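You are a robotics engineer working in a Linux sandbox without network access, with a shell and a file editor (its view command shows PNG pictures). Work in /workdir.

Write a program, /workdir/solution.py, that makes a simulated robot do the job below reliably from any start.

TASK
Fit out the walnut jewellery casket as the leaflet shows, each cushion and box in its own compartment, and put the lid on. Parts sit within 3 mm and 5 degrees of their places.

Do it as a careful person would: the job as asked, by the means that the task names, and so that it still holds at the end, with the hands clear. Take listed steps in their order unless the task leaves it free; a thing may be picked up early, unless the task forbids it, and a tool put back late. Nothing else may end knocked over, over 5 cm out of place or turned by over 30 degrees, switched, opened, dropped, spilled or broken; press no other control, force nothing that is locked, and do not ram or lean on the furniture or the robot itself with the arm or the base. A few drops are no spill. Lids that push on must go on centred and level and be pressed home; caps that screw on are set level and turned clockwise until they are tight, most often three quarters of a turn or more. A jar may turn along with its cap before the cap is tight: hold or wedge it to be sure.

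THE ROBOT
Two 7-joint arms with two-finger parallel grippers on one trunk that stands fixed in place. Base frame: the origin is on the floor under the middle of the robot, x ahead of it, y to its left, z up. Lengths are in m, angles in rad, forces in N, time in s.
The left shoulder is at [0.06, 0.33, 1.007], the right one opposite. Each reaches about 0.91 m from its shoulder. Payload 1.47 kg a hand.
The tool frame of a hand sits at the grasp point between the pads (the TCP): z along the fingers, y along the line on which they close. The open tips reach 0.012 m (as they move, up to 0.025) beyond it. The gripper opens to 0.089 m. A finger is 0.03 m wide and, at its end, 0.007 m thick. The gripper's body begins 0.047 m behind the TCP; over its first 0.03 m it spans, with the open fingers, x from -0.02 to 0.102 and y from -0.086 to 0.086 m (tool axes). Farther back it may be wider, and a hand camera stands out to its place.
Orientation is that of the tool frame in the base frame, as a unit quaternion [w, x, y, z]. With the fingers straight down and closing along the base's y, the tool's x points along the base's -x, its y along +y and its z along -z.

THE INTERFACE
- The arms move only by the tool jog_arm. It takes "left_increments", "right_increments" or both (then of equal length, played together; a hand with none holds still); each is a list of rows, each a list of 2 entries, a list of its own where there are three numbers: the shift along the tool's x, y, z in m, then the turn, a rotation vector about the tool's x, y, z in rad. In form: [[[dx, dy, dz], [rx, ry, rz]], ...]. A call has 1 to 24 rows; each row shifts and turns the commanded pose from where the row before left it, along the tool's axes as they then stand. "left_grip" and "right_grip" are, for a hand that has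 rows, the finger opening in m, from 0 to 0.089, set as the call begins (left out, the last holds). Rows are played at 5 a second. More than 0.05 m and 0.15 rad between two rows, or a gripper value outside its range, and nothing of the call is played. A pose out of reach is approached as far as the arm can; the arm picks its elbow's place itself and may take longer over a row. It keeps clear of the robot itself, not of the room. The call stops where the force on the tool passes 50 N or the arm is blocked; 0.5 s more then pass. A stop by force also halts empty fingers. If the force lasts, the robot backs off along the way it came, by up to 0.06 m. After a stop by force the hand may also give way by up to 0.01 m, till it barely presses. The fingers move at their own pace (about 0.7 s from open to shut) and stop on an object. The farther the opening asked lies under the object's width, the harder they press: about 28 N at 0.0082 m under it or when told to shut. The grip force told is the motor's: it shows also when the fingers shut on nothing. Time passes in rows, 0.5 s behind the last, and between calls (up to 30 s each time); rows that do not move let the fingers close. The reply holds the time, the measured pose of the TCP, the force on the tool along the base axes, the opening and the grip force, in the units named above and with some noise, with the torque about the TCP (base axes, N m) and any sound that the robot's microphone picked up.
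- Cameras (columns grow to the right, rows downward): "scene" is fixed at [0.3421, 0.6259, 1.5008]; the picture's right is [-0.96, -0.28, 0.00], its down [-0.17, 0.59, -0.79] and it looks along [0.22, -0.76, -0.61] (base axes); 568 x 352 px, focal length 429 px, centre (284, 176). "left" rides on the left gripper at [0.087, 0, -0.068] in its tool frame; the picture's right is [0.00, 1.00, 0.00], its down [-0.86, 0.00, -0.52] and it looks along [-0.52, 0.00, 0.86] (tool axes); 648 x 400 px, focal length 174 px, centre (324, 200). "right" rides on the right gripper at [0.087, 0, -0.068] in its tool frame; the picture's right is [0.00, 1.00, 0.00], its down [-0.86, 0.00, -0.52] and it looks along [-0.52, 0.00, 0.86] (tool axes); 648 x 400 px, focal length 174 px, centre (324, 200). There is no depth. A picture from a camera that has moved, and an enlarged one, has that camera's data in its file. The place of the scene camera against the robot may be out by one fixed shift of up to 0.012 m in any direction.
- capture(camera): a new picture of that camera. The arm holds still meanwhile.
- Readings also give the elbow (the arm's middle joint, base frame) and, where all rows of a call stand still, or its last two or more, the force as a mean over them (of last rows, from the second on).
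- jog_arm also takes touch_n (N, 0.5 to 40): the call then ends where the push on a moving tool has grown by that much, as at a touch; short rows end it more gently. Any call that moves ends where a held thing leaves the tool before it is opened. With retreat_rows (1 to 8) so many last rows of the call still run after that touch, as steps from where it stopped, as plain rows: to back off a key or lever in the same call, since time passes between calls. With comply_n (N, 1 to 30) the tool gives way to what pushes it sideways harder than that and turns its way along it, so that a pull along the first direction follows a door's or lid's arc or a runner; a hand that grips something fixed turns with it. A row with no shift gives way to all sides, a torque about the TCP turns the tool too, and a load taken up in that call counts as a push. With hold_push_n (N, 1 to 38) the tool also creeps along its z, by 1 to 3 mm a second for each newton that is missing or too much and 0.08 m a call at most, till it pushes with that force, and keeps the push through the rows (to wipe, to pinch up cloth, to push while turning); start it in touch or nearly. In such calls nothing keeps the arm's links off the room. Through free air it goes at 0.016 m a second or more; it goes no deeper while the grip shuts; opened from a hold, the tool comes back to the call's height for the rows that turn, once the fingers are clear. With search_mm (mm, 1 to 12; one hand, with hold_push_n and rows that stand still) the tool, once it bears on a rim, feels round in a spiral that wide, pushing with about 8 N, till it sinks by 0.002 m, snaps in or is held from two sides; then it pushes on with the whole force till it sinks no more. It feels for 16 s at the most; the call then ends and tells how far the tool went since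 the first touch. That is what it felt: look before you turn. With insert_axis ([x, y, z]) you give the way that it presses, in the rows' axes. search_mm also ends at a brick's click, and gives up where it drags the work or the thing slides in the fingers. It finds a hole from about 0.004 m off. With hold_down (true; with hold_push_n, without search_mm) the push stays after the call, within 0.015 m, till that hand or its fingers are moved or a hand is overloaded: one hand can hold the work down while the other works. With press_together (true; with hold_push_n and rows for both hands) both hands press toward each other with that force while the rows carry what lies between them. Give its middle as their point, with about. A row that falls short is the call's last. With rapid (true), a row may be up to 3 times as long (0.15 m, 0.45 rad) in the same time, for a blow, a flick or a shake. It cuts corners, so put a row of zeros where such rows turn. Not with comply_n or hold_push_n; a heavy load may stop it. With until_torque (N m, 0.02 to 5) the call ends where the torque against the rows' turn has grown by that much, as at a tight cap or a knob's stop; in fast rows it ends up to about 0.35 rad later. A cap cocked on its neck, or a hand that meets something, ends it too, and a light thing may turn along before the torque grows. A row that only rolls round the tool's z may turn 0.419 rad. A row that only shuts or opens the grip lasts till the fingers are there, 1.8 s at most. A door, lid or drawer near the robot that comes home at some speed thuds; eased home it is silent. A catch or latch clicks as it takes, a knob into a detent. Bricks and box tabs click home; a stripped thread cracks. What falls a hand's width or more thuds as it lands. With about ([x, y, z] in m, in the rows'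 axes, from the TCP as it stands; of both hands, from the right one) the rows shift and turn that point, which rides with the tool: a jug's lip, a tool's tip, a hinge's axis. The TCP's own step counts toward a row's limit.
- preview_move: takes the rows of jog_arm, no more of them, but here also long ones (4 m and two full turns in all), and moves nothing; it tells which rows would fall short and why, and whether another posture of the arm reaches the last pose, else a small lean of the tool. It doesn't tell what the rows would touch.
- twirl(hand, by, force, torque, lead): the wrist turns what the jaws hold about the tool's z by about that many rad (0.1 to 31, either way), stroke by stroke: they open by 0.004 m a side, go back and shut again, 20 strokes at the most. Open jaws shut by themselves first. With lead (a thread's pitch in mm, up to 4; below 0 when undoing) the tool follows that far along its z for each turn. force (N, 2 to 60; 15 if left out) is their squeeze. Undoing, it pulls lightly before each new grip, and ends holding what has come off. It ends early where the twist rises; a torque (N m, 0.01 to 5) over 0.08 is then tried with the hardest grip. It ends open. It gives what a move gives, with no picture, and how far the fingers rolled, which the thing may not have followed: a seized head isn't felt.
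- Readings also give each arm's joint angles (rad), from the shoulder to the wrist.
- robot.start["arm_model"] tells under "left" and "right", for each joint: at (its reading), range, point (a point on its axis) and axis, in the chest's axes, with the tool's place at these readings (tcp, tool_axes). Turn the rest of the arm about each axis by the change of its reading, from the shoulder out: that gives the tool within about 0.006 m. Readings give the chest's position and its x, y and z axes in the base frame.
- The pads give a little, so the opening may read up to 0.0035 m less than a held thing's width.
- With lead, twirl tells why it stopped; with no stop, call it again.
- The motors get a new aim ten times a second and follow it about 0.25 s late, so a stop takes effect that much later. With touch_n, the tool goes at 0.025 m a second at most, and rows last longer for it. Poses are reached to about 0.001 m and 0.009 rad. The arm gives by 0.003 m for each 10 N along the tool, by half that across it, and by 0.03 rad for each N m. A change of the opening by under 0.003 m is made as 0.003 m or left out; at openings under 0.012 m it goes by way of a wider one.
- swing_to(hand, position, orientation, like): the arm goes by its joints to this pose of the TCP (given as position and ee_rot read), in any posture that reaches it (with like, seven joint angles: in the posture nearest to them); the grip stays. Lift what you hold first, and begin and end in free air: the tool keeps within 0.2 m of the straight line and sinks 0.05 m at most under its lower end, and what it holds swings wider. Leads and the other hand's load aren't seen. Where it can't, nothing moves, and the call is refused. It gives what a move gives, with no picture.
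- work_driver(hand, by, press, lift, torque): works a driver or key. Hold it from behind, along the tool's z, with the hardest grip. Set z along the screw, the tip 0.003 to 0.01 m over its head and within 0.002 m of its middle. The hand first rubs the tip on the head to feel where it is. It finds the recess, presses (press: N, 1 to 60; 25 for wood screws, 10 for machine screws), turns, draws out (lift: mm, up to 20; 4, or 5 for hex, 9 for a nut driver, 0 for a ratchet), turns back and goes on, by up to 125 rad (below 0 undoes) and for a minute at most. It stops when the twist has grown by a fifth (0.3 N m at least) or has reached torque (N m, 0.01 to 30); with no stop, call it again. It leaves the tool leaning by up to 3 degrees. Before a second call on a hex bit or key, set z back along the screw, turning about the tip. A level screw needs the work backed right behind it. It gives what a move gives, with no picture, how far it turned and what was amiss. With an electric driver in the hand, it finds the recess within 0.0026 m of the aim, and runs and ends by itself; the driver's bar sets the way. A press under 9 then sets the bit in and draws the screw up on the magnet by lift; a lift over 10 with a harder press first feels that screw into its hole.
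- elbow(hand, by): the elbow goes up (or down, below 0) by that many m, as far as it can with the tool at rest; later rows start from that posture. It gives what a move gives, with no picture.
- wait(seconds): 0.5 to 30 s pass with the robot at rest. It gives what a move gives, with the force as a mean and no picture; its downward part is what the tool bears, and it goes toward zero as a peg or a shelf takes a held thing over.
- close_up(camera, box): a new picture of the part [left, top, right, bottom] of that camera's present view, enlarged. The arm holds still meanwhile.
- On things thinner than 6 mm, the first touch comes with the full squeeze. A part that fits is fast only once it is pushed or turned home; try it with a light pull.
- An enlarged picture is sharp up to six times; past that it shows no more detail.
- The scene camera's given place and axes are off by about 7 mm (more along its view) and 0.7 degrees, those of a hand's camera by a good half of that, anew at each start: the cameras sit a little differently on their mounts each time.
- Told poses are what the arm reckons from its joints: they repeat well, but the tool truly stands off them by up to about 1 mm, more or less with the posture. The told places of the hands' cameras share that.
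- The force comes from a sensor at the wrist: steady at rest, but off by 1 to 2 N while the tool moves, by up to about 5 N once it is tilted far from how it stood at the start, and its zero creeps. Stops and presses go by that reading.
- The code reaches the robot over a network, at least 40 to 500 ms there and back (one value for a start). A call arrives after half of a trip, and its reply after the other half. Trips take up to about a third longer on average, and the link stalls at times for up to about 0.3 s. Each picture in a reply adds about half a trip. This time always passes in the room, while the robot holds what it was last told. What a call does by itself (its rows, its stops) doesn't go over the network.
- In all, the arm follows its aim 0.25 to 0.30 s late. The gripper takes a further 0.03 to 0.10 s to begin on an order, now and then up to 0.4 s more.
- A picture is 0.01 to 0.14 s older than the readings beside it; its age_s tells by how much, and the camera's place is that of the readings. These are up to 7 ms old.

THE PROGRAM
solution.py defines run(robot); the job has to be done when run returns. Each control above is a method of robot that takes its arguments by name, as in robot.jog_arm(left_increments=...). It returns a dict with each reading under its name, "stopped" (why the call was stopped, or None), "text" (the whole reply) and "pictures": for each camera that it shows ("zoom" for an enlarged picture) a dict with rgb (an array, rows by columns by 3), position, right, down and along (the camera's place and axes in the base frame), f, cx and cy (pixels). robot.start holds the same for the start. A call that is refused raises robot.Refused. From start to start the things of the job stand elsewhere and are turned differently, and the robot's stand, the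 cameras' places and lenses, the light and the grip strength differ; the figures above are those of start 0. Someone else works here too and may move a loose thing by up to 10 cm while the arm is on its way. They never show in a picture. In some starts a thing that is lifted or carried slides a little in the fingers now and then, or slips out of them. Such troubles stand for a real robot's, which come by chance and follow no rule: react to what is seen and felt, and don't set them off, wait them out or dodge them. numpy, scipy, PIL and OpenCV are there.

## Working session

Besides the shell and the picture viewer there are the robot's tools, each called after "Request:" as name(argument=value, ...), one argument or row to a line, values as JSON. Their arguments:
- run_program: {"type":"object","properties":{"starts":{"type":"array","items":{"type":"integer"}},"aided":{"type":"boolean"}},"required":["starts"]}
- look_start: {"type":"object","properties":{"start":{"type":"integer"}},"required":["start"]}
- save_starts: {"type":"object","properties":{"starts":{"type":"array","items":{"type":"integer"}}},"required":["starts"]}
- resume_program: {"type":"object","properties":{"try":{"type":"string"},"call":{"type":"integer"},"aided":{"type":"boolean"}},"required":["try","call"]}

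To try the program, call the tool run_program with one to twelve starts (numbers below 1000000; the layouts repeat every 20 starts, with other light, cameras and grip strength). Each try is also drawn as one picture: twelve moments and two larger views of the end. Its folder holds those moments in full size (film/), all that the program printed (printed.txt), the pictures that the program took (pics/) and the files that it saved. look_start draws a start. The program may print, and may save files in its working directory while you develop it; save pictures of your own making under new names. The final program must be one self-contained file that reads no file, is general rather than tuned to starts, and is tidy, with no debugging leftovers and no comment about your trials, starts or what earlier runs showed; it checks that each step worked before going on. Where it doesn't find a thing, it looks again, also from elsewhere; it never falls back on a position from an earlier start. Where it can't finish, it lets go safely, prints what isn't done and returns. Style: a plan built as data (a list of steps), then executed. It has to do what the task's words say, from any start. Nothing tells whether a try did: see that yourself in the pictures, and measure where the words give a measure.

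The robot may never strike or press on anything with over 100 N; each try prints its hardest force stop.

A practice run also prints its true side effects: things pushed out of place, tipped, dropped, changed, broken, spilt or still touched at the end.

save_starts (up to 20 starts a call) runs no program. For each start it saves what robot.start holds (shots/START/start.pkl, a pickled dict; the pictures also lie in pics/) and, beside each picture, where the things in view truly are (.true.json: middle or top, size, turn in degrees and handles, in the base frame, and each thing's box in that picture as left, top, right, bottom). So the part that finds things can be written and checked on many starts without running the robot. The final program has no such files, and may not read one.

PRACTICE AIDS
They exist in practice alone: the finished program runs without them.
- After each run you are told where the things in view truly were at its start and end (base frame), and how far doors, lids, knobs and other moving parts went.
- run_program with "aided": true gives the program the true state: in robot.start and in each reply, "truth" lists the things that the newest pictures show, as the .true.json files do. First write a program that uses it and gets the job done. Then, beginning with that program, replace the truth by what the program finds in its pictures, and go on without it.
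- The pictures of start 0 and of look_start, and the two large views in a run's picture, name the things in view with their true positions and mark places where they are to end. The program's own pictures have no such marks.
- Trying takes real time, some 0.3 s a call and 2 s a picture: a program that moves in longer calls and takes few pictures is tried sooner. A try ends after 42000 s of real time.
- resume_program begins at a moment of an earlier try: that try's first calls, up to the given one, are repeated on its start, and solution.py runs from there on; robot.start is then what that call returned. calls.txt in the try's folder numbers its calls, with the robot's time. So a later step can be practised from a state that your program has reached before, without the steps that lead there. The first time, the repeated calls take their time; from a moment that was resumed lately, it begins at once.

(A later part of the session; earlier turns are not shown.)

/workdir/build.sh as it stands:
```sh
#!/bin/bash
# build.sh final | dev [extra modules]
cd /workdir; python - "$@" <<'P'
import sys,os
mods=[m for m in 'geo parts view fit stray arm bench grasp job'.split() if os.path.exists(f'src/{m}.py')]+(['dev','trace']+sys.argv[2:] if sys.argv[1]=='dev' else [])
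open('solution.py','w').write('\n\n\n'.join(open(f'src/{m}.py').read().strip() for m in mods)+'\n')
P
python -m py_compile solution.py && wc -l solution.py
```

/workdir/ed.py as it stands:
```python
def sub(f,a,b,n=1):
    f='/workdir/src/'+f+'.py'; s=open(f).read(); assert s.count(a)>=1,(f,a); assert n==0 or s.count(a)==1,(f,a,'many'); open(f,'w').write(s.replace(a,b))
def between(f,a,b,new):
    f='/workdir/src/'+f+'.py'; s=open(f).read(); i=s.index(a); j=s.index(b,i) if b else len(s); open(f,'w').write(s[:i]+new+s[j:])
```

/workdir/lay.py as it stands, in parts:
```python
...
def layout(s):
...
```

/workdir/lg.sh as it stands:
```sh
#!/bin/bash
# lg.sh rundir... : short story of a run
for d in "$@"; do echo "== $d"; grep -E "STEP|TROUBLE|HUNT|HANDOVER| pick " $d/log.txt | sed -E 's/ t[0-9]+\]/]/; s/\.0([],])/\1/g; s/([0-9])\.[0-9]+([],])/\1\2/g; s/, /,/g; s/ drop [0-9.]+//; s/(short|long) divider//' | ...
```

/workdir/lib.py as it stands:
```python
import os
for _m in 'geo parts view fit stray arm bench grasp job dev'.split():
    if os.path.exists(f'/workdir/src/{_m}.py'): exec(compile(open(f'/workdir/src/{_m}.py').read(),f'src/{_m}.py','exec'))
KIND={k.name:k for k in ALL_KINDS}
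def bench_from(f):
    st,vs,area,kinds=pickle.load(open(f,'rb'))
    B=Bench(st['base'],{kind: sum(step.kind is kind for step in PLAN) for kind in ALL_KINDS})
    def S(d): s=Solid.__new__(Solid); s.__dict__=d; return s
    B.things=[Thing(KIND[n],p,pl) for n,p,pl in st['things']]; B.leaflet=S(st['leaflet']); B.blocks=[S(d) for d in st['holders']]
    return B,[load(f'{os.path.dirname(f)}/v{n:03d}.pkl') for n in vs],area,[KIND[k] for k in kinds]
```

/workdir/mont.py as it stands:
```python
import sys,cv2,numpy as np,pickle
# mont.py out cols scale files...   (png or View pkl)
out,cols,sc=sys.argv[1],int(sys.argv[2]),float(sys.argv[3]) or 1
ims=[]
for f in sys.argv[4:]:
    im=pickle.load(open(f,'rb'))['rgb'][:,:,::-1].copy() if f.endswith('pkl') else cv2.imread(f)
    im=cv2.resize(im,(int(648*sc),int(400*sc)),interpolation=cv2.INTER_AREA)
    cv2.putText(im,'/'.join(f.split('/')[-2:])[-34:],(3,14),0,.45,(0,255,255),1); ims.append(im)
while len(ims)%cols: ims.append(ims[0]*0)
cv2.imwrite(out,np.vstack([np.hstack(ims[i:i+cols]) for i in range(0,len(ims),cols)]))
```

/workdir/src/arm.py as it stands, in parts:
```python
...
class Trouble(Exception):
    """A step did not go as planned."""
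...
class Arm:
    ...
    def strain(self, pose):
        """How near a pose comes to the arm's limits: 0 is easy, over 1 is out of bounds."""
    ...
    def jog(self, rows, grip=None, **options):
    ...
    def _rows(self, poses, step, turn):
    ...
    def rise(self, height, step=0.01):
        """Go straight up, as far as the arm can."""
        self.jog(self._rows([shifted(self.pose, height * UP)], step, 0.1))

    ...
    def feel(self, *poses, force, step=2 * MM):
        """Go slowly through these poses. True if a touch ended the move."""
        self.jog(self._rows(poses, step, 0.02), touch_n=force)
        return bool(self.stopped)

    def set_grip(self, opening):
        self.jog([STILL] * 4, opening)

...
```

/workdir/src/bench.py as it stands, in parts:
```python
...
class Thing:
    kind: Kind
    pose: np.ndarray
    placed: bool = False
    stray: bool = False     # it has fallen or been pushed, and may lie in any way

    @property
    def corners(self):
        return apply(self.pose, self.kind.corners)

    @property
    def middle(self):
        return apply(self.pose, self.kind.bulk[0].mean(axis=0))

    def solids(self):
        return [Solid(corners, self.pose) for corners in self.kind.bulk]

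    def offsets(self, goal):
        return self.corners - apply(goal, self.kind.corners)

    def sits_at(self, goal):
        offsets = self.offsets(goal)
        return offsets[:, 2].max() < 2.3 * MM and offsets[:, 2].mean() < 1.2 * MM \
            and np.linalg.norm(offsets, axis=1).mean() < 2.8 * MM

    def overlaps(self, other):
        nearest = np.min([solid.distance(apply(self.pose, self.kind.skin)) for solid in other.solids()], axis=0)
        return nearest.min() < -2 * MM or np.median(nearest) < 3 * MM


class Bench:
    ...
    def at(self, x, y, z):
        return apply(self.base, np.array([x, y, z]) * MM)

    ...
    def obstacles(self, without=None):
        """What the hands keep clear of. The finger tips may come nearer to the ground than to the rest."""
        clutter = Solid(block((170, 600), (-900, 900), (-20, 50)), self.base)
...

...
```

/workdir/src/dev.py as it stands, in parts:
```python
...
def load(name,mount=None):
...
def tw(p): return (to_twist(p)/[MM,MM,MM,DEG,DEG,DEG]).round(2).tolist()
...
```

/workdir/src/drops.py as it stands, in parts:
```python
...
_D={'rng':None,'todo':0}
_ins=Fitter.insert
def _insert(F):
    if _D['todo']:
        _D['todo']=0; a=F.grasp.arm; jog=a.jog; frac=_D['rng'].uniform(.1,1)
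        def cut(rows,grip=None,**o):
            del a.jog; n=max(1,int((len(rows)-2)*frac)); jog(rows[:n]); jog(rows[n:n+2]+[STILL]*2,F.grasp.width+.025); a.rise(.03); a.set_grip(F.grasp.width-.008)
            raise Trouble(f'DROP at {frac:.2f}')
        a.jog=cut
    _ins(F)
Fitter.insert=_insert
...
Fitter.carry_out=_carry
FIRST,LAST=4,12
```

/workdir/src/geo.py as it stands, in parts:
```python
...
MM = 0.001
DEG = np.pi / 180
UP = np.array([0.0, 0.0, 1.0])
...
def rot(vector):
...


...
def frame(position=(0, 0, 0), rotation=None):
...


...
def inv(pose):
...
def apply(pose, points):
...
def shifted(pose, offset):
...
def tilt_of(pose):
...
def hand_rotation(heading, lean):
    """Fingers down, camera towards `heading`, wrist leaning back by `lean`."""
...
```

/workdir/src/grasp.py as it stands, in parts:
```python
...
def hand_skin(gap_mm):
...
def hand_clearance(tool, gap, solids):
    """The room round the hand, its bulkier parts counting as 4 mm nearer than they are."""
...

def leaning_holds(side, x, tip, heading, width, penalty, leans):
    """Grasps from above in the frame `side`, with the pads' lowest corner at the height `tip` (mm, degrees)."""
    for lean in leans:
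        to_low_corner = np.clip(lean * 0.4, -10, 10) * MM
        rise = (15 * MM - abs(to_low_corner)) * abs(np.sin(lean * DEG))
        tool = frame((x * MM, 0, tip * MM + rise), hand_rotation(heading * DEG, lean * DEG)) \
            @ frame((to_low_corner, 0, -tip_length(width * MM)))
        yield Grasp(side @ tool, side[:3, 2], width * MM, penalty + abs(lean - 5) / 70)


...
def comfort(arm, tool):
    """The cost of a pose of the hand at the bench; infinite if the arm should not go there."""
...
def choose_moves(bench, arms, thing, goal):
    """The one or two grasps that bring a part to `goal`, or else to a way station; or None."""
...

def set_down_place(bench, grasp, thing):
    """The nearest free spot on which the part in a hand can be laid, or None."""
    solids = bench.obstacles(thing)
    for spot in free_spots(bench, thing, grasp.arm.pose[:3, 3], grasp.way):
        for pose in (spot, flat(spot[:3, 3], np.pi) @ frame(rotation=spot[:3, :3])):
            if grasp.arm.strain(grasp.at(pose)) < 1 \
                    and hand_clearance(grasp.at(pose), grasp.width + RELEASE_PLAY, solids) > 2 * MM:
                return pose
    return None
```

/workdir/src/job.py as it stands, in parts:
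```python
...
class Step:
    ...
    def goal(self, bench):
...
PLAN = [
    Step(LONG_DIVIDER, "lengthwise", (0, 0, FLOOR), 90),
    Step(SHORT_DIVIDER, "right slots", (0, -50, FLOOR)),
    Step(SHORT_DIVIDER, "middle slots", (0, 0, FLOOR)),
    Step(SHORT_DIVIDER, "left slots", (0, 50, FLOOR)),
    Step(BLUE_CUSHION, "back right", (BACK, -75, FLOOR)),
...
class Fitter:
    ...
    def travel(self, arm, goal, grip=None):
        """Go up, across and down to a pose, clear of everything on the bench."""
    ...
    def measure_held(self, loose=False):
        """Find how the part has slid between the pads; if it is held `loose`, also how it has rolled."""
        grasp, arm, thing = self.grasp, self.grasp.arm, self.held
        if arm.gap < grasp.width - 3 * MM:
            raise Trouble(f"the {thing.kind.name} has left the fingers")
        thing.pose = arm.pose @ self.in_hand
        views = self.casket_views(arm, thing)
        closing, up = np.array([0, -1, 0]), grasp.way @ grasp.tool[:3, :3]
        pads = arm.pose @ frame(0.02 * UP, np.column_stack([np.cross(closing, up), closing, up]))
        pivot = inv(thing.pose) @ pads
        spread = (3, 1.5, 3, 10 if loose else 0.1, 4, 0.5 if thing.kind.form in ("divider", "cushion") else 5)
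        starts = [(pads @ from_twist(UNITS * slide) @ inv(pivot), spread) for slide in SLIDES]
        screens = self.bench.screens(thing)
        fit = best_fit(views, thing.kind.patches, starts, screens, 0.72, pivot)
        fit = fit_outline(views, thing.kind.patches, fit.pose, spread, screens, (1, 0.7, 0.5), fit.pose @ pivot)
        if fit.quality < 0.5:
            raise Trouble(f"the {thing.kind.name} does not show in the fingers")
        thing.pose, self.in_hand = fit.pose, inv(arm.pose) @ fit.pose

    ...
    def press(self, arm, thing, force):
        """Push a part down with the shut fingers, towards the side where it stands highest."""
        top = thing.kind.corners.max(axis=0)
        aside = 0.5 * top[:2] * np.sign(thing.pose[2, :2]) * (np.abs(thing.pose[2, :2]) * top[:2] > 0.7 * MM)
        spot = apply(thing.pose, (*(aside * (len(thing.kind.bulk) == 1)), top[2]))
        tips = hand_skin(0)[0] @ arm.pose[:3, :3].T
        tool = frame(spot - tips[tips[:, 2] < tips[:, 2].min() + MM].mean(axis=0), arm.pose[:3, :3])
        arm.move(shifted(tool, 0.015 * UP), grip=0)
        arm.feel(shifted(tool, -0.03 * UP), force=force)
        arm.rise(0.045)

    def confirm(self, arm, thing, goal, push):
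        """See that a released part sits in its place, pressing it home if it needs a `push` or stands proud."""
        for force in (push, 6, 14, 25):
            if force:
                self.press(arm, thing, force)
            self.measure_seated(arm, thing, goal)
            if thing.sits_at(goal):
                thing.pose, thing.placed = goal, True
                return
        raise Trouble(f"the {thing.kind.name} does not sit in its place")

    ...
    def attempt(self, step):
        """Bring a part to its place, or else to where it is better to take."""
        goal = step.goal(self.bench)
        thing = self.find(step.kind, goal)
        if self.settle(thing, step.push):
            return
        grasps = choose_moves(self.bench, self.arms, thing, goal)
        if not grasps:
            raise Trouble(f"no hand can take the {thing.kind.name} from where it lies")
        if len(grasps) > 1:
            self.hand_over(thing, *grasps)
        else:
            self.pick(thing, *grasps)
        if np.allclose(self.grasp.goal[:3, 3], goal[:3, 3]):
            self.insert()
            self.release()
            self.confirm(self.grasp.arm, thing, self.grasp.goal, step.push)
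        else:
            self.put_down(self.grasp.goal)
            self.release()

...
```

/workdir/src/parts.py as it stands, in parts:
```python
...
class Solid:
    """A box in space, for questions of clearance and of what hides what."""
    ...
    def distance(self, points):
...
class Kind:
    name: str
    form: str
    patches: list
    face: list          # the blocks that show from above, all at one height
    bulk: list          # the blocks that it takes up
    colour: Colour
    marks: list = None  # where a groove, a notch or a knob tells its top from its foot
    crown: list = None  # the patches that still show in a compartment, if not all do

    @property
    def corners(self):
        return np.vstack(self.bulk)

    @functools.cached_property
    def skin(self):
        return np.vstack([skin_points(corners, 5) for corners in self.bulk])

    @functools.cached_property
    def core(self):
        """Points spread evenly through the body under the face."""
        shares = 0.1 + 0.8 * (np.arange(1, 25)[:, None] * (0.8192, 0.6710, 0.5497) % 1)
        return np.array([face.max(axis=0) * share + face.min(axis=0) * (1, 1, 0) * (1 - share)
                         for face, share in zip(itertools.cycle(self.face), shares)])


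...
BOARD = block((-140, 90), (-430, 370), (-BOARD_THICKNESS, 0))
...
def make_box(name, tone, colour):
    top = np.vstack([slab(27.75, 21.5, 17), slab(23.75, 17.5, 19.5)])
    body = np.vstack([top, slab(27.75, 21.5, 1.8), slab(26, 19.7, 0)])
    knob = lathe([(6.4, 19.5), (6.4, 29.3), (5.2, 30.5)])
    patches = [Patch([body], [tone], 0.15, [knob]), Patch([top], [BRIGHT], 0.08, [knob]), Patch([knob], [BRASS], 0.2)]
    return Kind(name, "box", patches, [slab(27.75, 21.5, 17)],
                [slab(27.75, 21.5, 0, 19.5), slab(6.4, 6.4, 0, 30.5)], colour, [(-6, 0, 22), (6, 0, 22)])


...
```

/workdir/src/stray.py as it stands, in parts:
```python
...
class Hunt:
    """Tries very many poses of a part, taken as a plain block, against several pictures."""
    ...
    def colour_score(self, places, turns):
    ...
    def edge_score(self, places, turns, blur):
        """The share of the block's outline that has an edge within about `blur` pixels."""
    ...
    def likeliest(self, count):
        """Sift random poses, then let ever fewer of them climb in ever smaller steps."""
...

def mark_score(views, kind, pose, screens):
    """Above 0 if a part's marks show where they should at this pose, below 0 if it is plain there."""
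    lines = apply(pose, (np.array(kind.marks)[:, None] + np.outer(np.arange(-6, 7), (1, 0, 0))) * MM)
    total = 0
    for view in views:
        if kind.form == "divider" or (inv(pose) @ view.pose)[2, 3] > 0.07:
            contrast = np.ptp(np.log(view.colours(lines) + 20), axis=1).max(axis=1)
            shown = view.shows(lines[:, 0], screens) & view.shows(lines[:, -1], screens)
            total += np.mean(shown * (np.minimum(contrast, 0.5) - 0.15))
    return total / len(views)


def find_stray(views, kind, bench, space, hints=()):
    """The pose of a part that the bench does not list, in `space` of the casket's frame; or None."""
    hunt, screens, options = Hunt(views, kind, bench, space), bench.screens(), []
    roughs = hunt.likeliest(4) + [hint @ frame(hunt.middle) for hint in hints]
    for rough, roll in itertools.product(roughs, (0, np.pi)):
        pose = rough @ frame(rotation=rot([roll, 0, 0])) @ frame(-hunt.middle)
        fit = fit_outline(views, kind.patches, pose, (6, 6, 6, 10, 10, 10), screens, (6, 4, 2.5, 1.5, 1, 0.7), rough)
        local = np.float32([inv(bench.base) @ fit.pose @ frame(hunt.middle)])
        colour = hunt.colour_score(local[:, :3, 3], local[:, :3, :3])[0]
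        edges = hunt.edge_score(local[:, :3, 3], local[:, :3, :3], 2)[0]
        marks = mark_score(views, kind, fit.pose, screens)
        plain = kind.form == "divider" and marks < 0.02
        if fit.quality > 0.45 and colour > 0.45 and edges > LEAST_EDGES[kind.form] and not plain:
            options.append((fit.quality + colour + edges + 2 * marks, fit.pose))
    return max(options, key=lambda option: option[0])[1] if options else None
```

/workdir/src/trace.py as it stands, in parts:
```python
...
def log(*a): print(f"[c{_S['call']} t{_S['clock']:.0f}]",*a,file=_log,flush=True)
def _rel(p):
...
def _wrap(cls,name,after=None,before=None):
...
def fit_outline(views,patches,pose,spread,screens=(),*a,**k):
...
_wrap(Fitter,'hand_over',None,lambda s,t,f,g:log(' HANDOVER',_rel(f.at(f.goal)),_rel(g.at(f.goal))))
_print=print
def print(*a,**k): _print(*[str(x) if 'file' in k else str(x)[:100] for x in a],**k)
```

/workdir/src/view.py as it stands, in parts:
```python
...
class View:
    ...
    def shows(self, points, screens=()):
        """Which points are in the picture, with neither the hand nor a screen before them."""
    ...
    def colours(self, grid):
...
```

View /workdir/v/a.png

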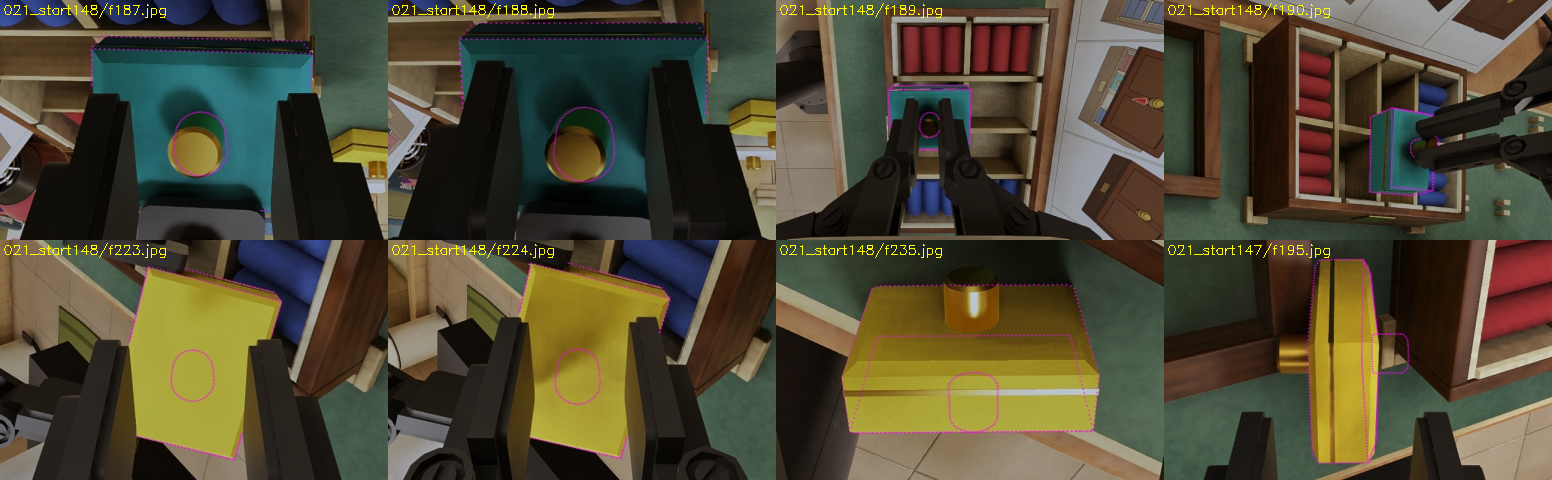

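```bash
cd /workdir && export OMP_NUM_THREADS=1 OPENBLAS_NUM_THREADS=1 && cat > t16.py <<'E'
# cache the options of every recorded hunt (cushions, boxes, lid)
from lib import *
import sys,glob
fs=sorted(glob.glob('runs/02*/hunt*.pkl'))[int(sys.argv[1])::2]
for f in fs:
    o=f.replace('hunt','opts')
    if os.path.exists(o): continue
    B,views,(space,hints),(kind,)=bench_from(f)
    if kind.form not in ('box',): continue
    hunt, screens, out = Hunt(views, kind, B, space), B.screens(), []
    roughs = hunt.likeliest(4) + [hint @ frame(hunt.middle) for hint in hints]
    for rough, roll in itertools.product(roughs, (0, np.pi)):
        pose = rough @ frame(rotation=rot([roll, 0, 0])) @ frame(-hunt.middle)
        fit = fit_outline(views, kind.patches, pose, (6, 6, 6, 10, 10, 10), screens, (6, 4, 2.5, 1.5, 1, 0.7), rough)
        local = np.float32([inv(B.base) @ fit.pose @ frame(hunt.middle)])
        out.append((fit.pose,fit.quality,hunt.colour_score(local[:, :3, 3], local[:, :3, :3])[0],hunt.edge_score(local[:, :3, 3], local[:, :3, :3], 2)[0]))
    pickle.dump(out,open(o,'wb'))
E
(python t16.py 0 & python t16.py 1; wait); cat > t17.py <<'E'
from lib import *
import glob
def ms2(views, kind, pose, screens):
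    marks=[(-6.4,0,25),(6.4,0,25)]
    lines = apply(pose, (np.array(marks)[:, None] + np.outer(np.arange(-4, 5), (1, 0, 0))) * MM)
    total = 0; screens=screens+[Solid(kind.bulk[0],pose)]
    for view in views:
            contrast = np.ptp(np.log(view.colours(lines) + 20), axis=1).max(axis=1)
            shown = view.shows(lines[:, 0], screens) & view.shows(lines[:, -1], screens)
            total += shown.all() * (min(contrast.min(), 0.6) - 0.25)
    return total / len(views)
for o in sorted(glob.glob('runs/02*/opts*.pkl')):
    B,views,_,(kind,)=bench_from(o.replace('opts','hunt')); S=B.screens()
    R=[(q+c+e,p,mark_score(views,kind,p,S),ms2(views,kind,p,S)) for p,q,c,e in pickle.load(open(o,'rb')) if c>.45 and q>.3]
    if not R: continue
    a=max(R,key=lambda r:r[0]+2*r[3]); b=max([r for r in R if r[1][:3,2]@a[1][:3,2]<0],key=lambda r:r[0]+2*r[3],default=None)
    if b and (tilt_of(a[1])>.6 or a[0]-b[0]<.1): print(o[14:-4].replace('opts',''),kind.name[0],round(tilt_of(a[1])/DEG),f'{a[0]:.2f} {a[2]:.2f} {a[3]:.2f} | {b[0]:.2f} {b[2]:.2f} {b[3]:.2f}','*'*int(a[0]+2*a[2]<b[0]+2*b[2]))
E
python t17.py
```

```text
144/179 t 75 1.94 0.09 0.24 | 1.94 -0.01 -0.09 
144/185 t 75 1.75 0.09 0.23 | 1.80 -0.01 -0.07 
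147/185 y 114 2.16 0.00 0.00 | 2.30 0.11 -0.12 *
147/191 y 115 2.05 0.00 0.00 | 2.23 0.06 -0.20 *
147/196 y 115 2.06 0.00 0.00 | 2.03 0.06 -0.18 *
148/173 t 75 2.22 0.17 0.35 | 1.96 0.00 -0.08 
148/179 t 75 2.09 0.17 0.35 | 1.83 0.00 -0.07 
148/209 y 90 2.04 0.00 0.17 | 2.09 0.00 -0.03 *
148/215 y 90 1.73 0.09 0.17 | 2.03 0.00 0.00 *
148/225 y 90 2.31 0.00 0.17 | 2.38 -0.03 -0.21 *
148/231 y 90 2.15 0.00 0.17 | 2.22 -0.03 -0.17 *
148/236 y 90 2.20 0.00 0.17 | 2.11 -0.02 -0.17 
148/256 w 1 2.44 0.31 0.24 | 2.39 0.00 0.00 
```

```bash
cd /workdir && export OMP_NUM_THREADS=1 OPENBLAS_NUM_THREADS=1 && python - <<'E'
from ed import *
sub('parts','[(-6, 0, 22), (6, 0, 22)]','[(-6, 0, 26), (6, 0, 26)]')
between('stray','    total = 0\n    for view in views:\n        if kind.form == "divider"','            contrast =','''    if len(kind.bulk) > 1:      # the body may hide its knob
        screens = [*screens, Solid(kind.bulk[0], pose)]
    total = 0
    for view in views:
        if kind.form != "cushion" or (inv(pose) @ view.pose)[2, 3] > 0.07:
''')
sub('stray','edges + 2 * marks','edges + 4 * marks')
sub('grasp','if grasp.arm.strain(grasp.at(pose)) < 1 \\','if comfort(grasp.arm, grasp.at(pose, 0.07)) < np.inf \\')
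E
sed -i 's/a\[0\]+2\*a\[2\]<b\[0\]+2\*b\[2\]/a[0]+4*a[2]<b[0]+4*b[2]/' t17.py; python t17.py
```

```text
144/179 t 75 1.94 0.26 0.24 | 1.94 0.01 -0.09 
144/185 t 75 1.75 0.26 0.23 | 1.80 0.03 -0.07 
147/185 y 114 2.16 0.00 0.00 | 2.30 0.17 -0.12 *
147/191 y 115 2.05 0.05 0.00 | 2.23 0.01 -0.20 *
147/196 y 115 2.06 0.05 0.00 | 2.03 0.02 -0.18 
148/173 t 75 2.22 0.35 0.35 | 1.96 0.02 -0.08 
148/179 t 75 2.09 0.35 0.35 | 1.83 0.03 -0.07 
148/209 y 90 2.04 0.17 0.17 | 2.09 0.00 -0.03 
148/215 y 90 1.73 0.17 0.17 | 2.03 0.00 0.00 
148/225 y 90 2.31 0.17 0.17 | 2.38 0.02 -0.21 
148/231 y 90 2.15 0.17 0.17 | 2.22 0.03 -0.17 
148/236 y 90 2.20 0.17 0.17 | 2.11 0.04 -0.17 
148/256 w 1 2.44 0.31 0.24 | 2.39 0.00 0.00 
```

```bash
cd /workdir && export OMP_NUM_THREADS=1 OPENBLAS_NUM_THREADS=1 && python - <<'E'
from ed import *
between('stray','def mark_score','def find_stray','''def mark_score(views, kind, pose, screens):
    """Above 0 if a part's marks show where they should at this pose, below 0 if it is plain there."""
    across = np.arange(-4, 5) if kind.knobbed else np.arange(-6, 7)
    lines = apply(pose, (np.array(kind.marks)[:, None] + np.outer(across, (1, 0, 0))) * MM)
    if kind.knobbed:
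        screens = [*screens, Solid(kind.bulk[0], pose)]
    total = 0
    for view in views:
        contrast = np.ptp(np.log(view.colours(lines) + 20), axis=1).max(axis=1)
        shown = view.shows(lines[:, 0], screens) & view.shows(lines[:, -1], screens)
        if kind.knobbed:
            total += shown.all() * (min(contrast.min(), 0.6) - 0.25)
        elif kind.form == "divider" or (inv(pose) @ view.pose)[2, 3] > 0.07:
            total += np.mean(shown * (np.minimum(contrast, 0.5) - 0.15))
    return total / len(views)


''')
sub('parts','[(-6, 0, 26), (6, 0, 26)]','[(-6.4, 0, 25), (6.4, 0, 25)]')
sub('parts','''    @functools.cached_property
    def skin''','''    @property
    def knobbed(self):
        return self.form in ("box", "lid")

    @functools.cached_property
    def skin''')
sub('job','(aside * (len(thing.kind.bulk) == 1))','(aside * (not thing.kind.knobbed))')
sub('job','0.5 if thing.kind.form in ("divider", "cushion") else 5','5 if thing.kind.knobbed else 0.5')
sub('drops','FIRST,LAST=4,12','FIRST,LAST=0,4')
E
python t17.py; ./build.sh dev drops
```

```text
144/179 t 75 1.94 0.24 0.24 | 1.94 -0.09 -0.09 
144/185 t 75 1.75 0.23 0.23 | 1.80 -0.07 -0.07 
147/185 y 114 2.16 0.00 0.00 | 2.30 -0.12 -0.12 
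147/191 y 115 2.05 0.00 0.00 | 2.23 -0.20 -0.20 
147/196 y 115 2.06 0.00 0.00 | 2.03 -0.18 -0.18 
148/173 t 75 2.22 0.35 0.35 | 1.96 -0.08 -0.08 
148/179 t 75 2.09 0.35 0.35 | 1.83 -0.07 -0.07 
148/209 y 90 2.04 0.17 0.17 | 2.09 -0.03 -0.03 
148/215 y 90 1.73 0.17 0.17 | 2.03 0.00 0.00 
148/225 y 90 2.31 0.17 0.17 | 2.38 -0.21 -0.21 
148/231 y 90 2.15 0.17 0.17 | 2.22 -0.17 -0.17 
148/236 y 90 2.20 0.17 0.17 | 2.11 -0.17 -0.17 
148/256 w 1 2.44 0.24 0.24 | 2.39 0.00 0.00 
2037 solution.py
```

Request:
run_program(
  starts=[150,152,153,154,155],
)

```text
start 150: the program ran to its end; ended at 663 s after 241 calls; force stops 0; side effects: none; picture: runs/022_start150/film.png
truly, at the start (base frame, m): long divider middle [0.754, -0.19, 0.846], turned -96.0 degrees; short divider middle [0.706, -0.15, 0.846], turned -96.0 degrees; short divider middle [0.651, -0.145, 0.846], turned -96.0 degrees; short divider middle [0.596, -0.139, 0.846], turned -96.0 degrees; ring cushion middle [0.586, -0.244, 0.846], turned -96.0 degrees; ring cushion middle [0.674, -0.341, 0.846], turned 69.0 degrees; ring cushion middle [0.676, -0.262, 0.846], turned -96.0 degrees; ring cushion middle [0.579, -0.315, 0.846], turned -96.0 degrees; enamel earring box middle [0.639, 0.448, 0.847], turned 16.0 degrees; enamel earring box middle [0.618, 0.264, 0.847], turned -58.0 degrees; enamel earring box middle [0.618, 0.18, 0.847], turned -6.0 degrees; glazed casket lid middle [0.751, 0.323, 0.849], turned -96.0 degrees; rose face cloth middle [0.632, -0.573, 0.822], its own corners [[0.728, -0.719, 0.822], [0.777, -0.485, 0.822], [0.541, -0.433, 0.822], [0.492, -0.667, 0.822]], 100% lying open
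truly, at the end (base frame, m): long divider middle [0.715, 0.071, 0.852], turned 84.0 degrees; short divider middle [0.711, -0.003, 0.871], turned 175.0 degrees; short divider middle [0.651, -0.145, 0.846], turned -96.0 degrees; short divider middle [0.596, -0.139, 0.846], turned -96.0 degrees; ring cushion middle [0.586, -0.244, 0.846], turned -96.0 degrees; ring cushion middle [0.674, -0.341, 0.846], turned 69.0 degrees; ring cushion middle [0.676, -0.262, 0.846], turned -96.0 degrees; ring cushion middle [0.579, -0.315, 0.846], turned -96.0 degrees; enamel earring box middle [0.639, 0.448, 0.847], turned 16.0 degrees; enamel earring box middle [0.618, 0.264, 0.847], turned -58.0 degrees; enamel earring box middle [0.618, 0.18, 0.847], turned -6.0 degrees; glazed casket lid middle [0.751, 0.323, 0.849], turned -96.0 degrees; rose face cloth middle [0.632, -0.573, 0.822], its own corners [[0.728, -0.719, 0.822], [0.777, -0.485, 0.822], [0.541, -0.433, 0.822], [0.492, -0.667, 0.822]], 100% lying open
truly, parts that move: wide middle drawer slides from 0 (shut) to 240 (open) mm: 0 at the start, 0 to 0 on the way, 0 at the end; curling wand switch turns from 0 (shut) to 50 (open) degrees: -0 at the start, -0 to -0 on the way, -0 at the end; roller drawer slides from 0 (shut) to 240 (open) mm: 0 at the start, 0 to 0 on the way, 0 at the end
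long divider, lengthwise: DROP at 0.77
short divider, right slots: DROP at 0.94
short divider, right slots: no hand can take the short divider from where it lies
short divider, right slots: no hand can take the short divider from where it lies
short divider, right slots: no hand can take the short divider from where it lies
short divider, right slots: no hand can take the short divider from where it lies
short divider, right slots: no hand can take the short divider from where it lies
short divider, right slots: no hand can take the short divider from where it lies
short divider, right slots: no hand can take the short divider from where it lies
Stopped: gave up after 8 tries. Not done: short divider, right slots; short divider, middle slots; s

start 152: the program ran to its end; ended at 898 s after 443 calls; force stops 0; side effects: none; picture: runs/022_start152/film.png
truly, at the start (base frame, m): long divider middle [0.76, -0.186, 0.842], turned -91.0 degrees; short divider middle [0.708, -0.15, 0.842], turned -91.0 degrees; short divider middle [0.653, -0.149, 0.842], turned -91.0 degrees; short divider middle [0.598, -0.148, 0.842], turned -91.0 degrees; ring cushion middle [0.596, -0.253, 0.842], turned -91.0 degrees; ring cushion middle [0.668, -0.368, 0.839], turned 24.0 degrees; ring cushion middle [0.686, -0.255, 0.842], turned -91.0 degrees; ring cushion middle [0.594, -0.325, 0.842], turned -91.0 degrees; enamel earring box middle [0.592, 0.412, 0.842], turned -61.0 degrees; enamel earring box middle [0.597, 0.267, 0.842], turned -1.0 degrees; enamel earring box middle [0.595, 0.172, 0.842], turned -1.0 degrees; glazed casket lid middle [0.716, 0.325, 0.845], turned -91.0 degrees; casket work board middle [0.675, 0.041, 0.825], turned -91.0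 degrees; walnut jewellery casket middle [0.699, 0.07, 0.849], turned -91.0 degrees
truly, at the end (base frame, m): long divider middle [0.7, 0.071, 0.848], turned -91.0 degrees; short divider middle [0.699, 0.02, 0.848], turned 178.0 degrees; short divider middle [0.702, 0.12, 0.848], turned 178.0 degrees; short divider middle [0.7, 0.071, 0.848], turned 179.0 degrees; ring cushion middle [0.596, -0.253, 0.842], turned -91.0 degrees; ring cushion middle [0.668, -0.368, 0.839], turned 24.0 degrees; ring cushion middle [0.686, -0.255, 0.842], turned -91.0 degrees; ring cushion middle [0.595, -0.325, 0.842], turned -91.0 degrees; enamel earring box middle [0.592, 0.412, 0.842], turned -61.0 degrees; enamel earring box middle [0.597, 0.267, 0.842], turned -1.0 degrees; enamel earring box middle [0.595, 0.172, 0.842], turned -1.0 degrees; glazed casket lid middle [0.716, 0.325, 0.845], turned -91.0 degrees
truly, parts that move: wide middle drawer slides from 0 (shut) to 240 (open) mm: 0 at the start, 0 to 0 on the way, 0 at the end; curling wand switch turns from 0 (shut) to 50 (open) degrees: -0 at the start, -0 to -0 on the way, -0 at the end; roller drawer slides from 0 (shut) to 240 (open) mm: 0 at the start, 0 to 0 on the way, 0 at the end
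long divider, lengthwise: DROP at 0.18
long divider, lengthwise: the right arm was stopped: stopped in row 14 (right hand): the held thing 
short divider, right slots: DROP at 0.46
short divider, middle slots: DROP at 0.33
short divider, left slots: DROP at 0.84
Stopped: test over. Not done: blue cushion, back right; blue cushion, front right; red cushion, back

start 153: the program ran to its end; ended at 794 s after 381 calls; force stops 0; side effects: none; picture: runs/022_start153/film.png
truly, at the start (base frame, m): long divider middle [0.69, -0.192, 0.852], turned -88.0 degrees; short divider middle [0.636, -0.159, 0.852], turned -88.0 degrees; short divider middle [0.581, -0.162, 0.852], turned -88.0 degrees; short divider middle [0.526, -0.164, 0.852], turned -88.0 degrees; ring cushion middle [0.52, -0.3, 0.852], turned 96.0 degrees; ring cushion middle [0.604, -0.346, 0.852], turned 20.0 degrees; ring cushion middle [0.702, -0.374, 0.851], turned -40.0 degrees; ring cushion middle [0.529, -0.362, 0.852], turned 96.0 degrees; enamel earring box middle [0.482, 0.329, 0.853], turned -15.0 degrees; enamel earring box middle [0.49, 0.414, 0.853], turned 0.0 degrees; enamel earring box middle [0.498, -0.046, 0.853], turned -169.0 degrees; glazed casket lid middle [0.614, 0.315, 0.855], turned -88.0 degrees; walnut jewellery casket middle [0.613, 0.06, 0.859], turned -88.0 degrees; casket work board middle [0.591, 0.029, 0.836], turned -88.0 degrees
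truly, at the end (base frame, m): long divider middle [0.614, 0.06, 0.858], turned -88.0 degrees; short divider middle [0.617, 0.01, 0.858], turned -178.0 degrees; short divider middle [0.615, 0.061, 0.858], turned -178.0 degrees; short divider middle [0.613, 0.11, 0.858], turned -178.0 degrees; ring cushion middle [0.52, -0.3, 0.852], turned 96.0 degrees; ring cushion middle [0.604, -0.346, 0.852], turned 20.0 degrees; ring cushion middle [0.702, -0.374, 0.851], turned -40.0 degrees; ring cushion middle [0.529, -0.362, 0.852], turned 96.0 degrees; enamel earring box middle [0.482, 0.329, 0.853], turned -15.0 degrees; enamel earring box middle [0.49, 0.414, 0.853], turned 0.0 degrees; enamel earring box middle [0.498, -0.046, 0.853], turned -169.0 degrees; glazed casket lid middle [0.614, 0.315, 0.855], turned -88.0 degrees; rose face cloth middle [0.622, -0.589, 0.828], its own corners [[0.738, -0.719, 0.828], [0.754, -0.481, 0.828], [0.513, -0.463, 0.828], [0.497, -0.701, 0.828]], 100% lying open
truly, parts that move: wide middle drawer slides from 0 (shut) to 240 (open) mm: 0 at the start, 0 to 0 on the way, 0 at the end; hair dryer switch turns from 0 (shut) to 50 (open) degrees: -0 at the start, -0 to -0 on the way, -0 at the end; curling wand switch turns from 0 (shut) to 50 (open) degrees: -0 at the start, -0 to -0 on the way, -0 at the end; roller drawer slides from 0 (shut) to 240 (open) mm: 0 at the start, 0 to 0 on the way, 0 at the end
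long divider, lengthwise: DROP at 0.60
short divider, right slots: DROP at 1.00
short divider, middle slots: DROP at 0.31
short divider, left slots: DROP at 0.53
Stopped: test over. Not done: blue cushion, back right; blue cushion, front right; red cushion, back

start 154: the program ran to its end; ended at 1112 s after 473 calls; force stops 0; side effects: none; picture: runs/022_start154/film.png
truly, at the start (base frame, m): long divider middle [0.679, -0.194, 0.856], turned -95.0 degrees; short divider middle [0.63, -0.155, 0.856], turned -95.0 degrees; short divider middle [0.576, -0.15, 0.856], turned -95.0 degrees; short divider middle [0.521, -0.146, 0.856], turned -95.0 degrees; ring cushion middle [0.577, -0.359, 0.855], turned -7.0 degrees; ring cushion middle [0.667, -0.377, 0.853], turned 126.0 degrees; ring cushion middle [0.602, -0.258, 0.855], turned -95.0 degrees; ring cushion middle [0.516, -0.37, 0.851], turned 175.0 degrees; enamel earring box middle [0.548, 0.407, 0.856], turned 166.0 degrees; enamel earring box middle [0.588, 0.246, 0.856], turned -105.0 degrees; enamel earring box middle [0.536, 0.174, 0.856], turned -5.0 degrees; glazed casket lid middle [0.686, 0.401, 0.859], turned -100.0 degrees; walnut jewellery casket middle [0.634, 0.066, 0.863], turned -95.0 degrees; casket work board middle [0.608, 0.038, 0.839], turned -95.0 degrees; rose face cloth middle [0.564, -0.579, 0.832], its own corners [[0.664, -0.723, 0.832], [0.708, -0.488, 0.832], [0.471, -0.441, 0.832], [0.427, -0.676, 0.832]], 100% lying open
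truly, at the end (base frame, m): long divider middle [0.635, 0.065, 0.862], turned -95.0 degrees; short divider middle [0.639, 0.115, 0.862], turned 175.0 degrees; short divider middle [0.636, 0.066, 0.862], turned 175.0 degrees; short divider middle [0.631, 0.015, 0.862], turned 175.0 degrees; ring cushion middle [0.577, -0.359, 0.855], turned -7.0 degrees; ring cushion middle [0.667, -0.378, 0.853], turned 126.0 degrees; ring cushion middle [0.602, -0.258, 0.855], turned -95.0 degrees; ring cushion middle [0.516, -0.371, 0.851], turned 175.0 degrees; enamel earring box middle [0.548, 0.407, 0.856], turned 166.0 degrees; enamel earring box middle [0.588, 0.246, 0.856], turned -105.0 degrees; enamel earring box middle [0.536, 0.174, 0.856], turned -5.0 degrees; glazed casket lid middle [0.686, 0.401, 0.859], turned -100.0 degrees; rose face cloth middle [0.564, -0.579, 0.832], its own corners [[0.664, -0.723, 0.832], [0.708, -0.488, 0.832], [0.471, -0.441, 0.832], [0.427, -0.676, 0.832]], 100% lying open
truly, parts that move: wide middle drawer slides from 0 (shut) to 240 (open) mm: 0 at the start, 0 to 0 on the way, 0 at the end; roller drawer slides from 0 (shut) to 240 (open) mm: 0 at the start, 0 to 0 on the way, 0 at the end; curling wand switch turns from 0 (shut) to 50 (open) degrees: -0 at the start, -0 to -0 on the way, -0 at the end
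long divider, lengthwise: DROP at 0.78
short divider, right slots: the right arm was stopped: stopped in row 7 (right hand): the held thing
short divider, right slots: DROP at 0.97
short divider, middle slots: DROP at 0.72
short divider, middle slots: the fingers did not close on the short divider
short divider, middle slots: the short divider is not where it was
short divider, middle slots: the short divider is not between the fingers
short divider, left slots: DROP at 0.76
Stopped: test over. Not done: blue cushion, back right; blue cushion, front right; red cushion, back

start 155: the program ran to its end; ended at 825 s after 389 calls; force stops 0; side effects: none; picture: runs/022_start155/film.png
truly, at the start (base frame, m): long divider middle [0.692, -0.154, 0.848], turned -85.0 degrees; short divider middle [0.637, -0.123, 0.848], turned -85.0 degrees; short divider middle [0.582, -0.128, 0.848], turned -85.0 degrees; short divider middle [0.528, -0.132, 0.848], turned -85.0 degrees; ring cushion middle [0.554, -0.247, 0.847], turned 93.0 degrees; ring cushion middle [0.691, -0.342, 0.843], turned -100.0 degrees; ring cushion middle [0.626, -0.229, 0.847], turned -85.0 degrees; ring cushion middle [0.542, -0.333, 0.847], turned 10.0 degrees; enamel earring box middle [0.476, 0.376, 0.848], turned 5.0 degrees; enamel earring box middle [0.464, 0.29, 0.848], turned 28.0 degrees; enamel earring box middle [0.491, 0.186, 0.848], turned 5.0 degrees; glazed casket lid middle [0.596, 0.35, 0.851], turned -85.0 degrees; walnut jewellery casket middle [0.606, 0.095, 0.855], turned -85.0 degrees; casket work board middle [0.584, 0.063, 0.831], turned -85.0 degrees; wide middle drawer middle [0.581, 0.259, 0.717], slid to 0.0 (shut 0.0, open 0.24)
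truly, at the end (base frame, m): long divider middle [0.606, 0.095, 0.854], turned -85.0 degrees; short divider middle [0.602, 0.145, 0.854], turned 5.0 degrees; short divider middle [0.607, 0.094, 0.854], turned -175.0 degrees; short divider middle [0.61, 0.045, 0.854], turned -175.0 degrees; ring cushion middle [0.554, -0.247, 0.847], turned 93.0 degrees; ring cushion middle [0.691, -0.342, 0.843], turned -100.0 degrees; ring cushion middle [0.542, -0.333, 0.847], turned 10.0 degrees; enamel earring box middle [0.476, 0.376, 0.848], turned 5.0 degrees; enamel earring box middle [0.464, 0.29, 0.848], turned 28.0 degrees; enamel earring box middle [0.491, 0.186, 0.848], turned 5.0 degrees; glazed casket lid middle [0.596, 0.35, 0.851], turned -85.0 degrees; rose face cloth middle [0.64, -0.553, 0.823], its own corners [[0.762, -0.679, 0.824], [0.768, -0.44, 0.824], [0.526, -0.431, 0.824], [0.52, -0.67, 0.824]], 100% lying open
truly, parts that move: wide middle drawer slides from 0 (shut) to 240 (open) mm: 0 at the start, 0 to 0 on the way, 0 at the end; hair dryer switch turns from 0 (shut) to 50 (open) degrees: -0 at the start, -0 to -0 on the way, -0 at the end; curling wand switch turns from 0 (shut) to 50 (open) degrees: -0 at the start, -0 to -0 on the way, -0 at the end; roller drawer slides from 0 (shut) to 240 (open) mm: 0 at the start, 0 to 0 on the way, 0 at the end
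long divider, lengthwise: DROP at 0.26
short divider, right slots: DROP at 0.58
short divider, middle slots: DROP at 0.68
short divider, left slots: DROP at 0.57
Stopped: test over. Not done: blue cushion, back right; blue cushion, front right; red cushion, back
```

```bash
cd /workdir && R=runs/022_start150; ./lg.sh $R | tail -6; n=$(ls $R/hunt*.pkl | tail -1 | sed -E 's/.*hunt0*([0-9]+).pkl/\1/'); python mont.py v/a.png 3 0.6 $(for i in 0 1 2; do printf "$R/f%03d.jpg " $((n+i)); done)
```

```text
[c221]  HUNT 73  ([3,-73,39],'yaw',1,'tilt',89)
[c221] TROUBLE no hand can take the  from where it lies
[c232]  HUNT 77  ([3,-73,39],'yaw',1,'tilt',89)
[c232] TROUBLE no hand can take the  from where it lies
[c240]  HUNT 81  ([3,-73,39],'yaw',1,'tilt',89)
[c240] TROUBLE no hand can take the  from where it lies
```

View /workdir/v/a.png

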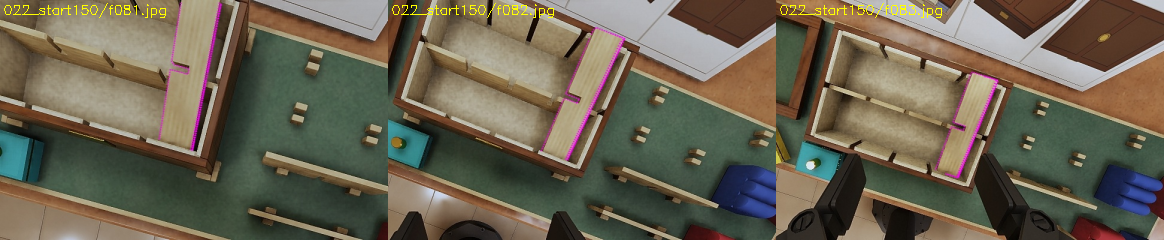

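```bash
cd /workdir && export OMP_NUM_THREADS=1 OPENBLAS_NUM_THREADS=1 && python - <<'E'
from ed import *
sub('grasp','''def leaning_holds(''','''def tips_on(spot, rotation):
    """The pose of the tool in which the lowest part of the shut fingers is on a spot."""
    tips = hand_skin(0)[0] @ rotation.T
    return frame(spot - tips[tips[:, 2] < tips[:, 2].min() + MM].mean(axis=0), rotation)


def leaning_holds(''')
sub('grasp','''def set_down_place(''','''def choose_drag(bench, arms, thing):
    """An arm, its pose with the finger tips on a part, and a shift that gives the part more room; or None."""
    neighbours, solids = bench.screens(thing) + bench.blocks, bench.obstacles(thing)
    skin = apply(thing.pose, thing.kind.skin)

    def crowding(shift):
        room = np.min([solid.distance(skin + shift) for solid in neighbours], axis=0)
        return np.exp(-room / 0.008).mean() + abs(bench.local(thing.middle + shift) - BOARD.mean(axis=0))[0]

    shifts = sorted((rot(UP * angle * DEG) @ (0.02, 0, 0) for angle in range(0, 360, 30)), key=crowding)
    for shift, share in itertools.product(shifts[:4], (0, 0.4, -0.4, 0.8, -0.8)):
        under = thing.middle + share * thing.kind.corners[:, 0].max() * thing.pose[:3, 0]
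        spot = max(skin[np.linalg.norm((skin - under)[:, :2], axis=1) < 5 * MM], key=lambda point: point[2])
        hands = [(arm, tips_on(spot, hand_rotation(heading * DEG, lean * DEG)))
                 for lean, heading, arm in itertools.product((0, 15, 30, 40), range(-90, 91, 30), arms)]
        for arm, tool in sorted(hands, key=lambda hand: comfort(hand[0], shifted(hand[1], 0.03 * UP))):
            if comfort(arm, shifted(tool, shift + 0.03 * UP)) < np.inf and all(
                    hand_clearance(shifted(tool, way * shift), 0, solids) > MM for way in (0, 0.5, 1)):
                return arm, tool, shift
    return None


def set_down_place(''')
sub('job','''        spot = apply(thing.pose, (*(aside * (not thing.kind.knobbed)), top[2]))
        tips = hand_skin(0)[0] @ arm.pose[:3, :3].T
        tool = frame(spot - tips[tips[:, 2] < tips[:, 2].min() + MM].mean(axis=0), arm.pose[:3, :3])
''','''        tool = tips_on(apply(thing.pose, (*(aside * (not thing.kind.knobbed)), top[2])), arm.pose[:3, :3])
''')
sub('job','''    def confirm(self''','''    def drag(self, thing):
        """Draw a part that no hand can take a little way towards more room."""
        choice = choose_drag(self.bench, self.arms, thing)
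        if not choice:
            raise Trouble(f"no hand can get at the {thing.kind.name}")
        arm, tool, shift = choice
        self.travel(arm, shifted(tool, 0.03 * UP), 0)
        thing.stray = True
        if arm.feel(shifted(tool, -5 * MM * UP), force=3):
            arm.stroke(shift, 3)
        arm.rise(0.045)

    def confirm(self''')
sub('arm','''    def set_grip(''','''    def stroke(self, shift, force):
        """Move sideways, bearing on what is under the fingers."""
        self.jog(self._rows([shifted(self.pose, shift)], 2 * MM, 0.02), hold_push_n=force, comply_n=2 * force)

    def set_grip(''')
sub('job','''            raise Trouble(f"no hand can take the {thing.kind.name} from where it lies")
''','''            self.drag(thing)
            return
''')
sub('trace','_print=print','''_wrap(Arm,'stroke',lambda a,r,s,f:log(' pick DRAG',a.side,_rel(a.pose),(s*1e3).round().tolist(),a.force.tolist()),lambda a,*x:log(' pick DRAG from',_rel(a.pose)))
_print=print''')
sub('drops',"frac=_D['rng'].uniform(.1,1)","frac=_D['rng'].uniform(.7,1)")
sub('drops','FIRST,LAST=0,4','FIRST,LAST=1,4')
E
cat > t18.py <<'E'
from lay import *
for f in sys.argv[1:]:
    B0,A=layout(int(f.split('start')[1].split('/')[0])%20); B,views,(space,hints),(kind,)=bench_from(f)
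    th=Thing(kind,find_stray(views,kind,B,space,hints)); B.things.append(th)
    print(np.round(B.local(th.middle)*1e3),bool(choose_moves(B,A,th,PLAN[3].goal(B))))
    c=choose_drag(B,A,th); print(c and (c[0].side,tw(inv(B.base)@c[1]),c[2]))
E
python t18.py runs/022_start150/hunt081.pkl runs/019_start130/hunt215.pkl; ./build.sh dev drops
```

```text
[  3. -73.  39.] False
('left', [3.91, -76.71, 70.95, 144.05, -73.89, 38.6], array([0.01      , 0.01732051, 0.        ]))
[ -57. -128.   15.] False
('right', [-54.88, -124.64, 54.02, 179.78, 8.99, 0.0], array([-2.0000000e-02,  2.4492936e-18,  0.0000000e+00]))
2081 solution.py
```

```bash
cd /workdir && cat > src/drags.py <<'E'
# dev only: every stray is dragged once first
_cm=choose_moves; _dr=[0]
def choose_moves(bench,arms,thing,goal):
    if thing.stray:
        _dr[0]^=1
        if _dr[0]: return None
    return _cm(bench,arms,thing,goal)
E
sed -i "s/uniform(.7,1)/uniform(.4,1)/; s/FIRST,LAST=1,4/FIRST,LAST=1,5/" src/drops.py; ./build.sh dev drops drags
```

```text
2090 solution.py
```

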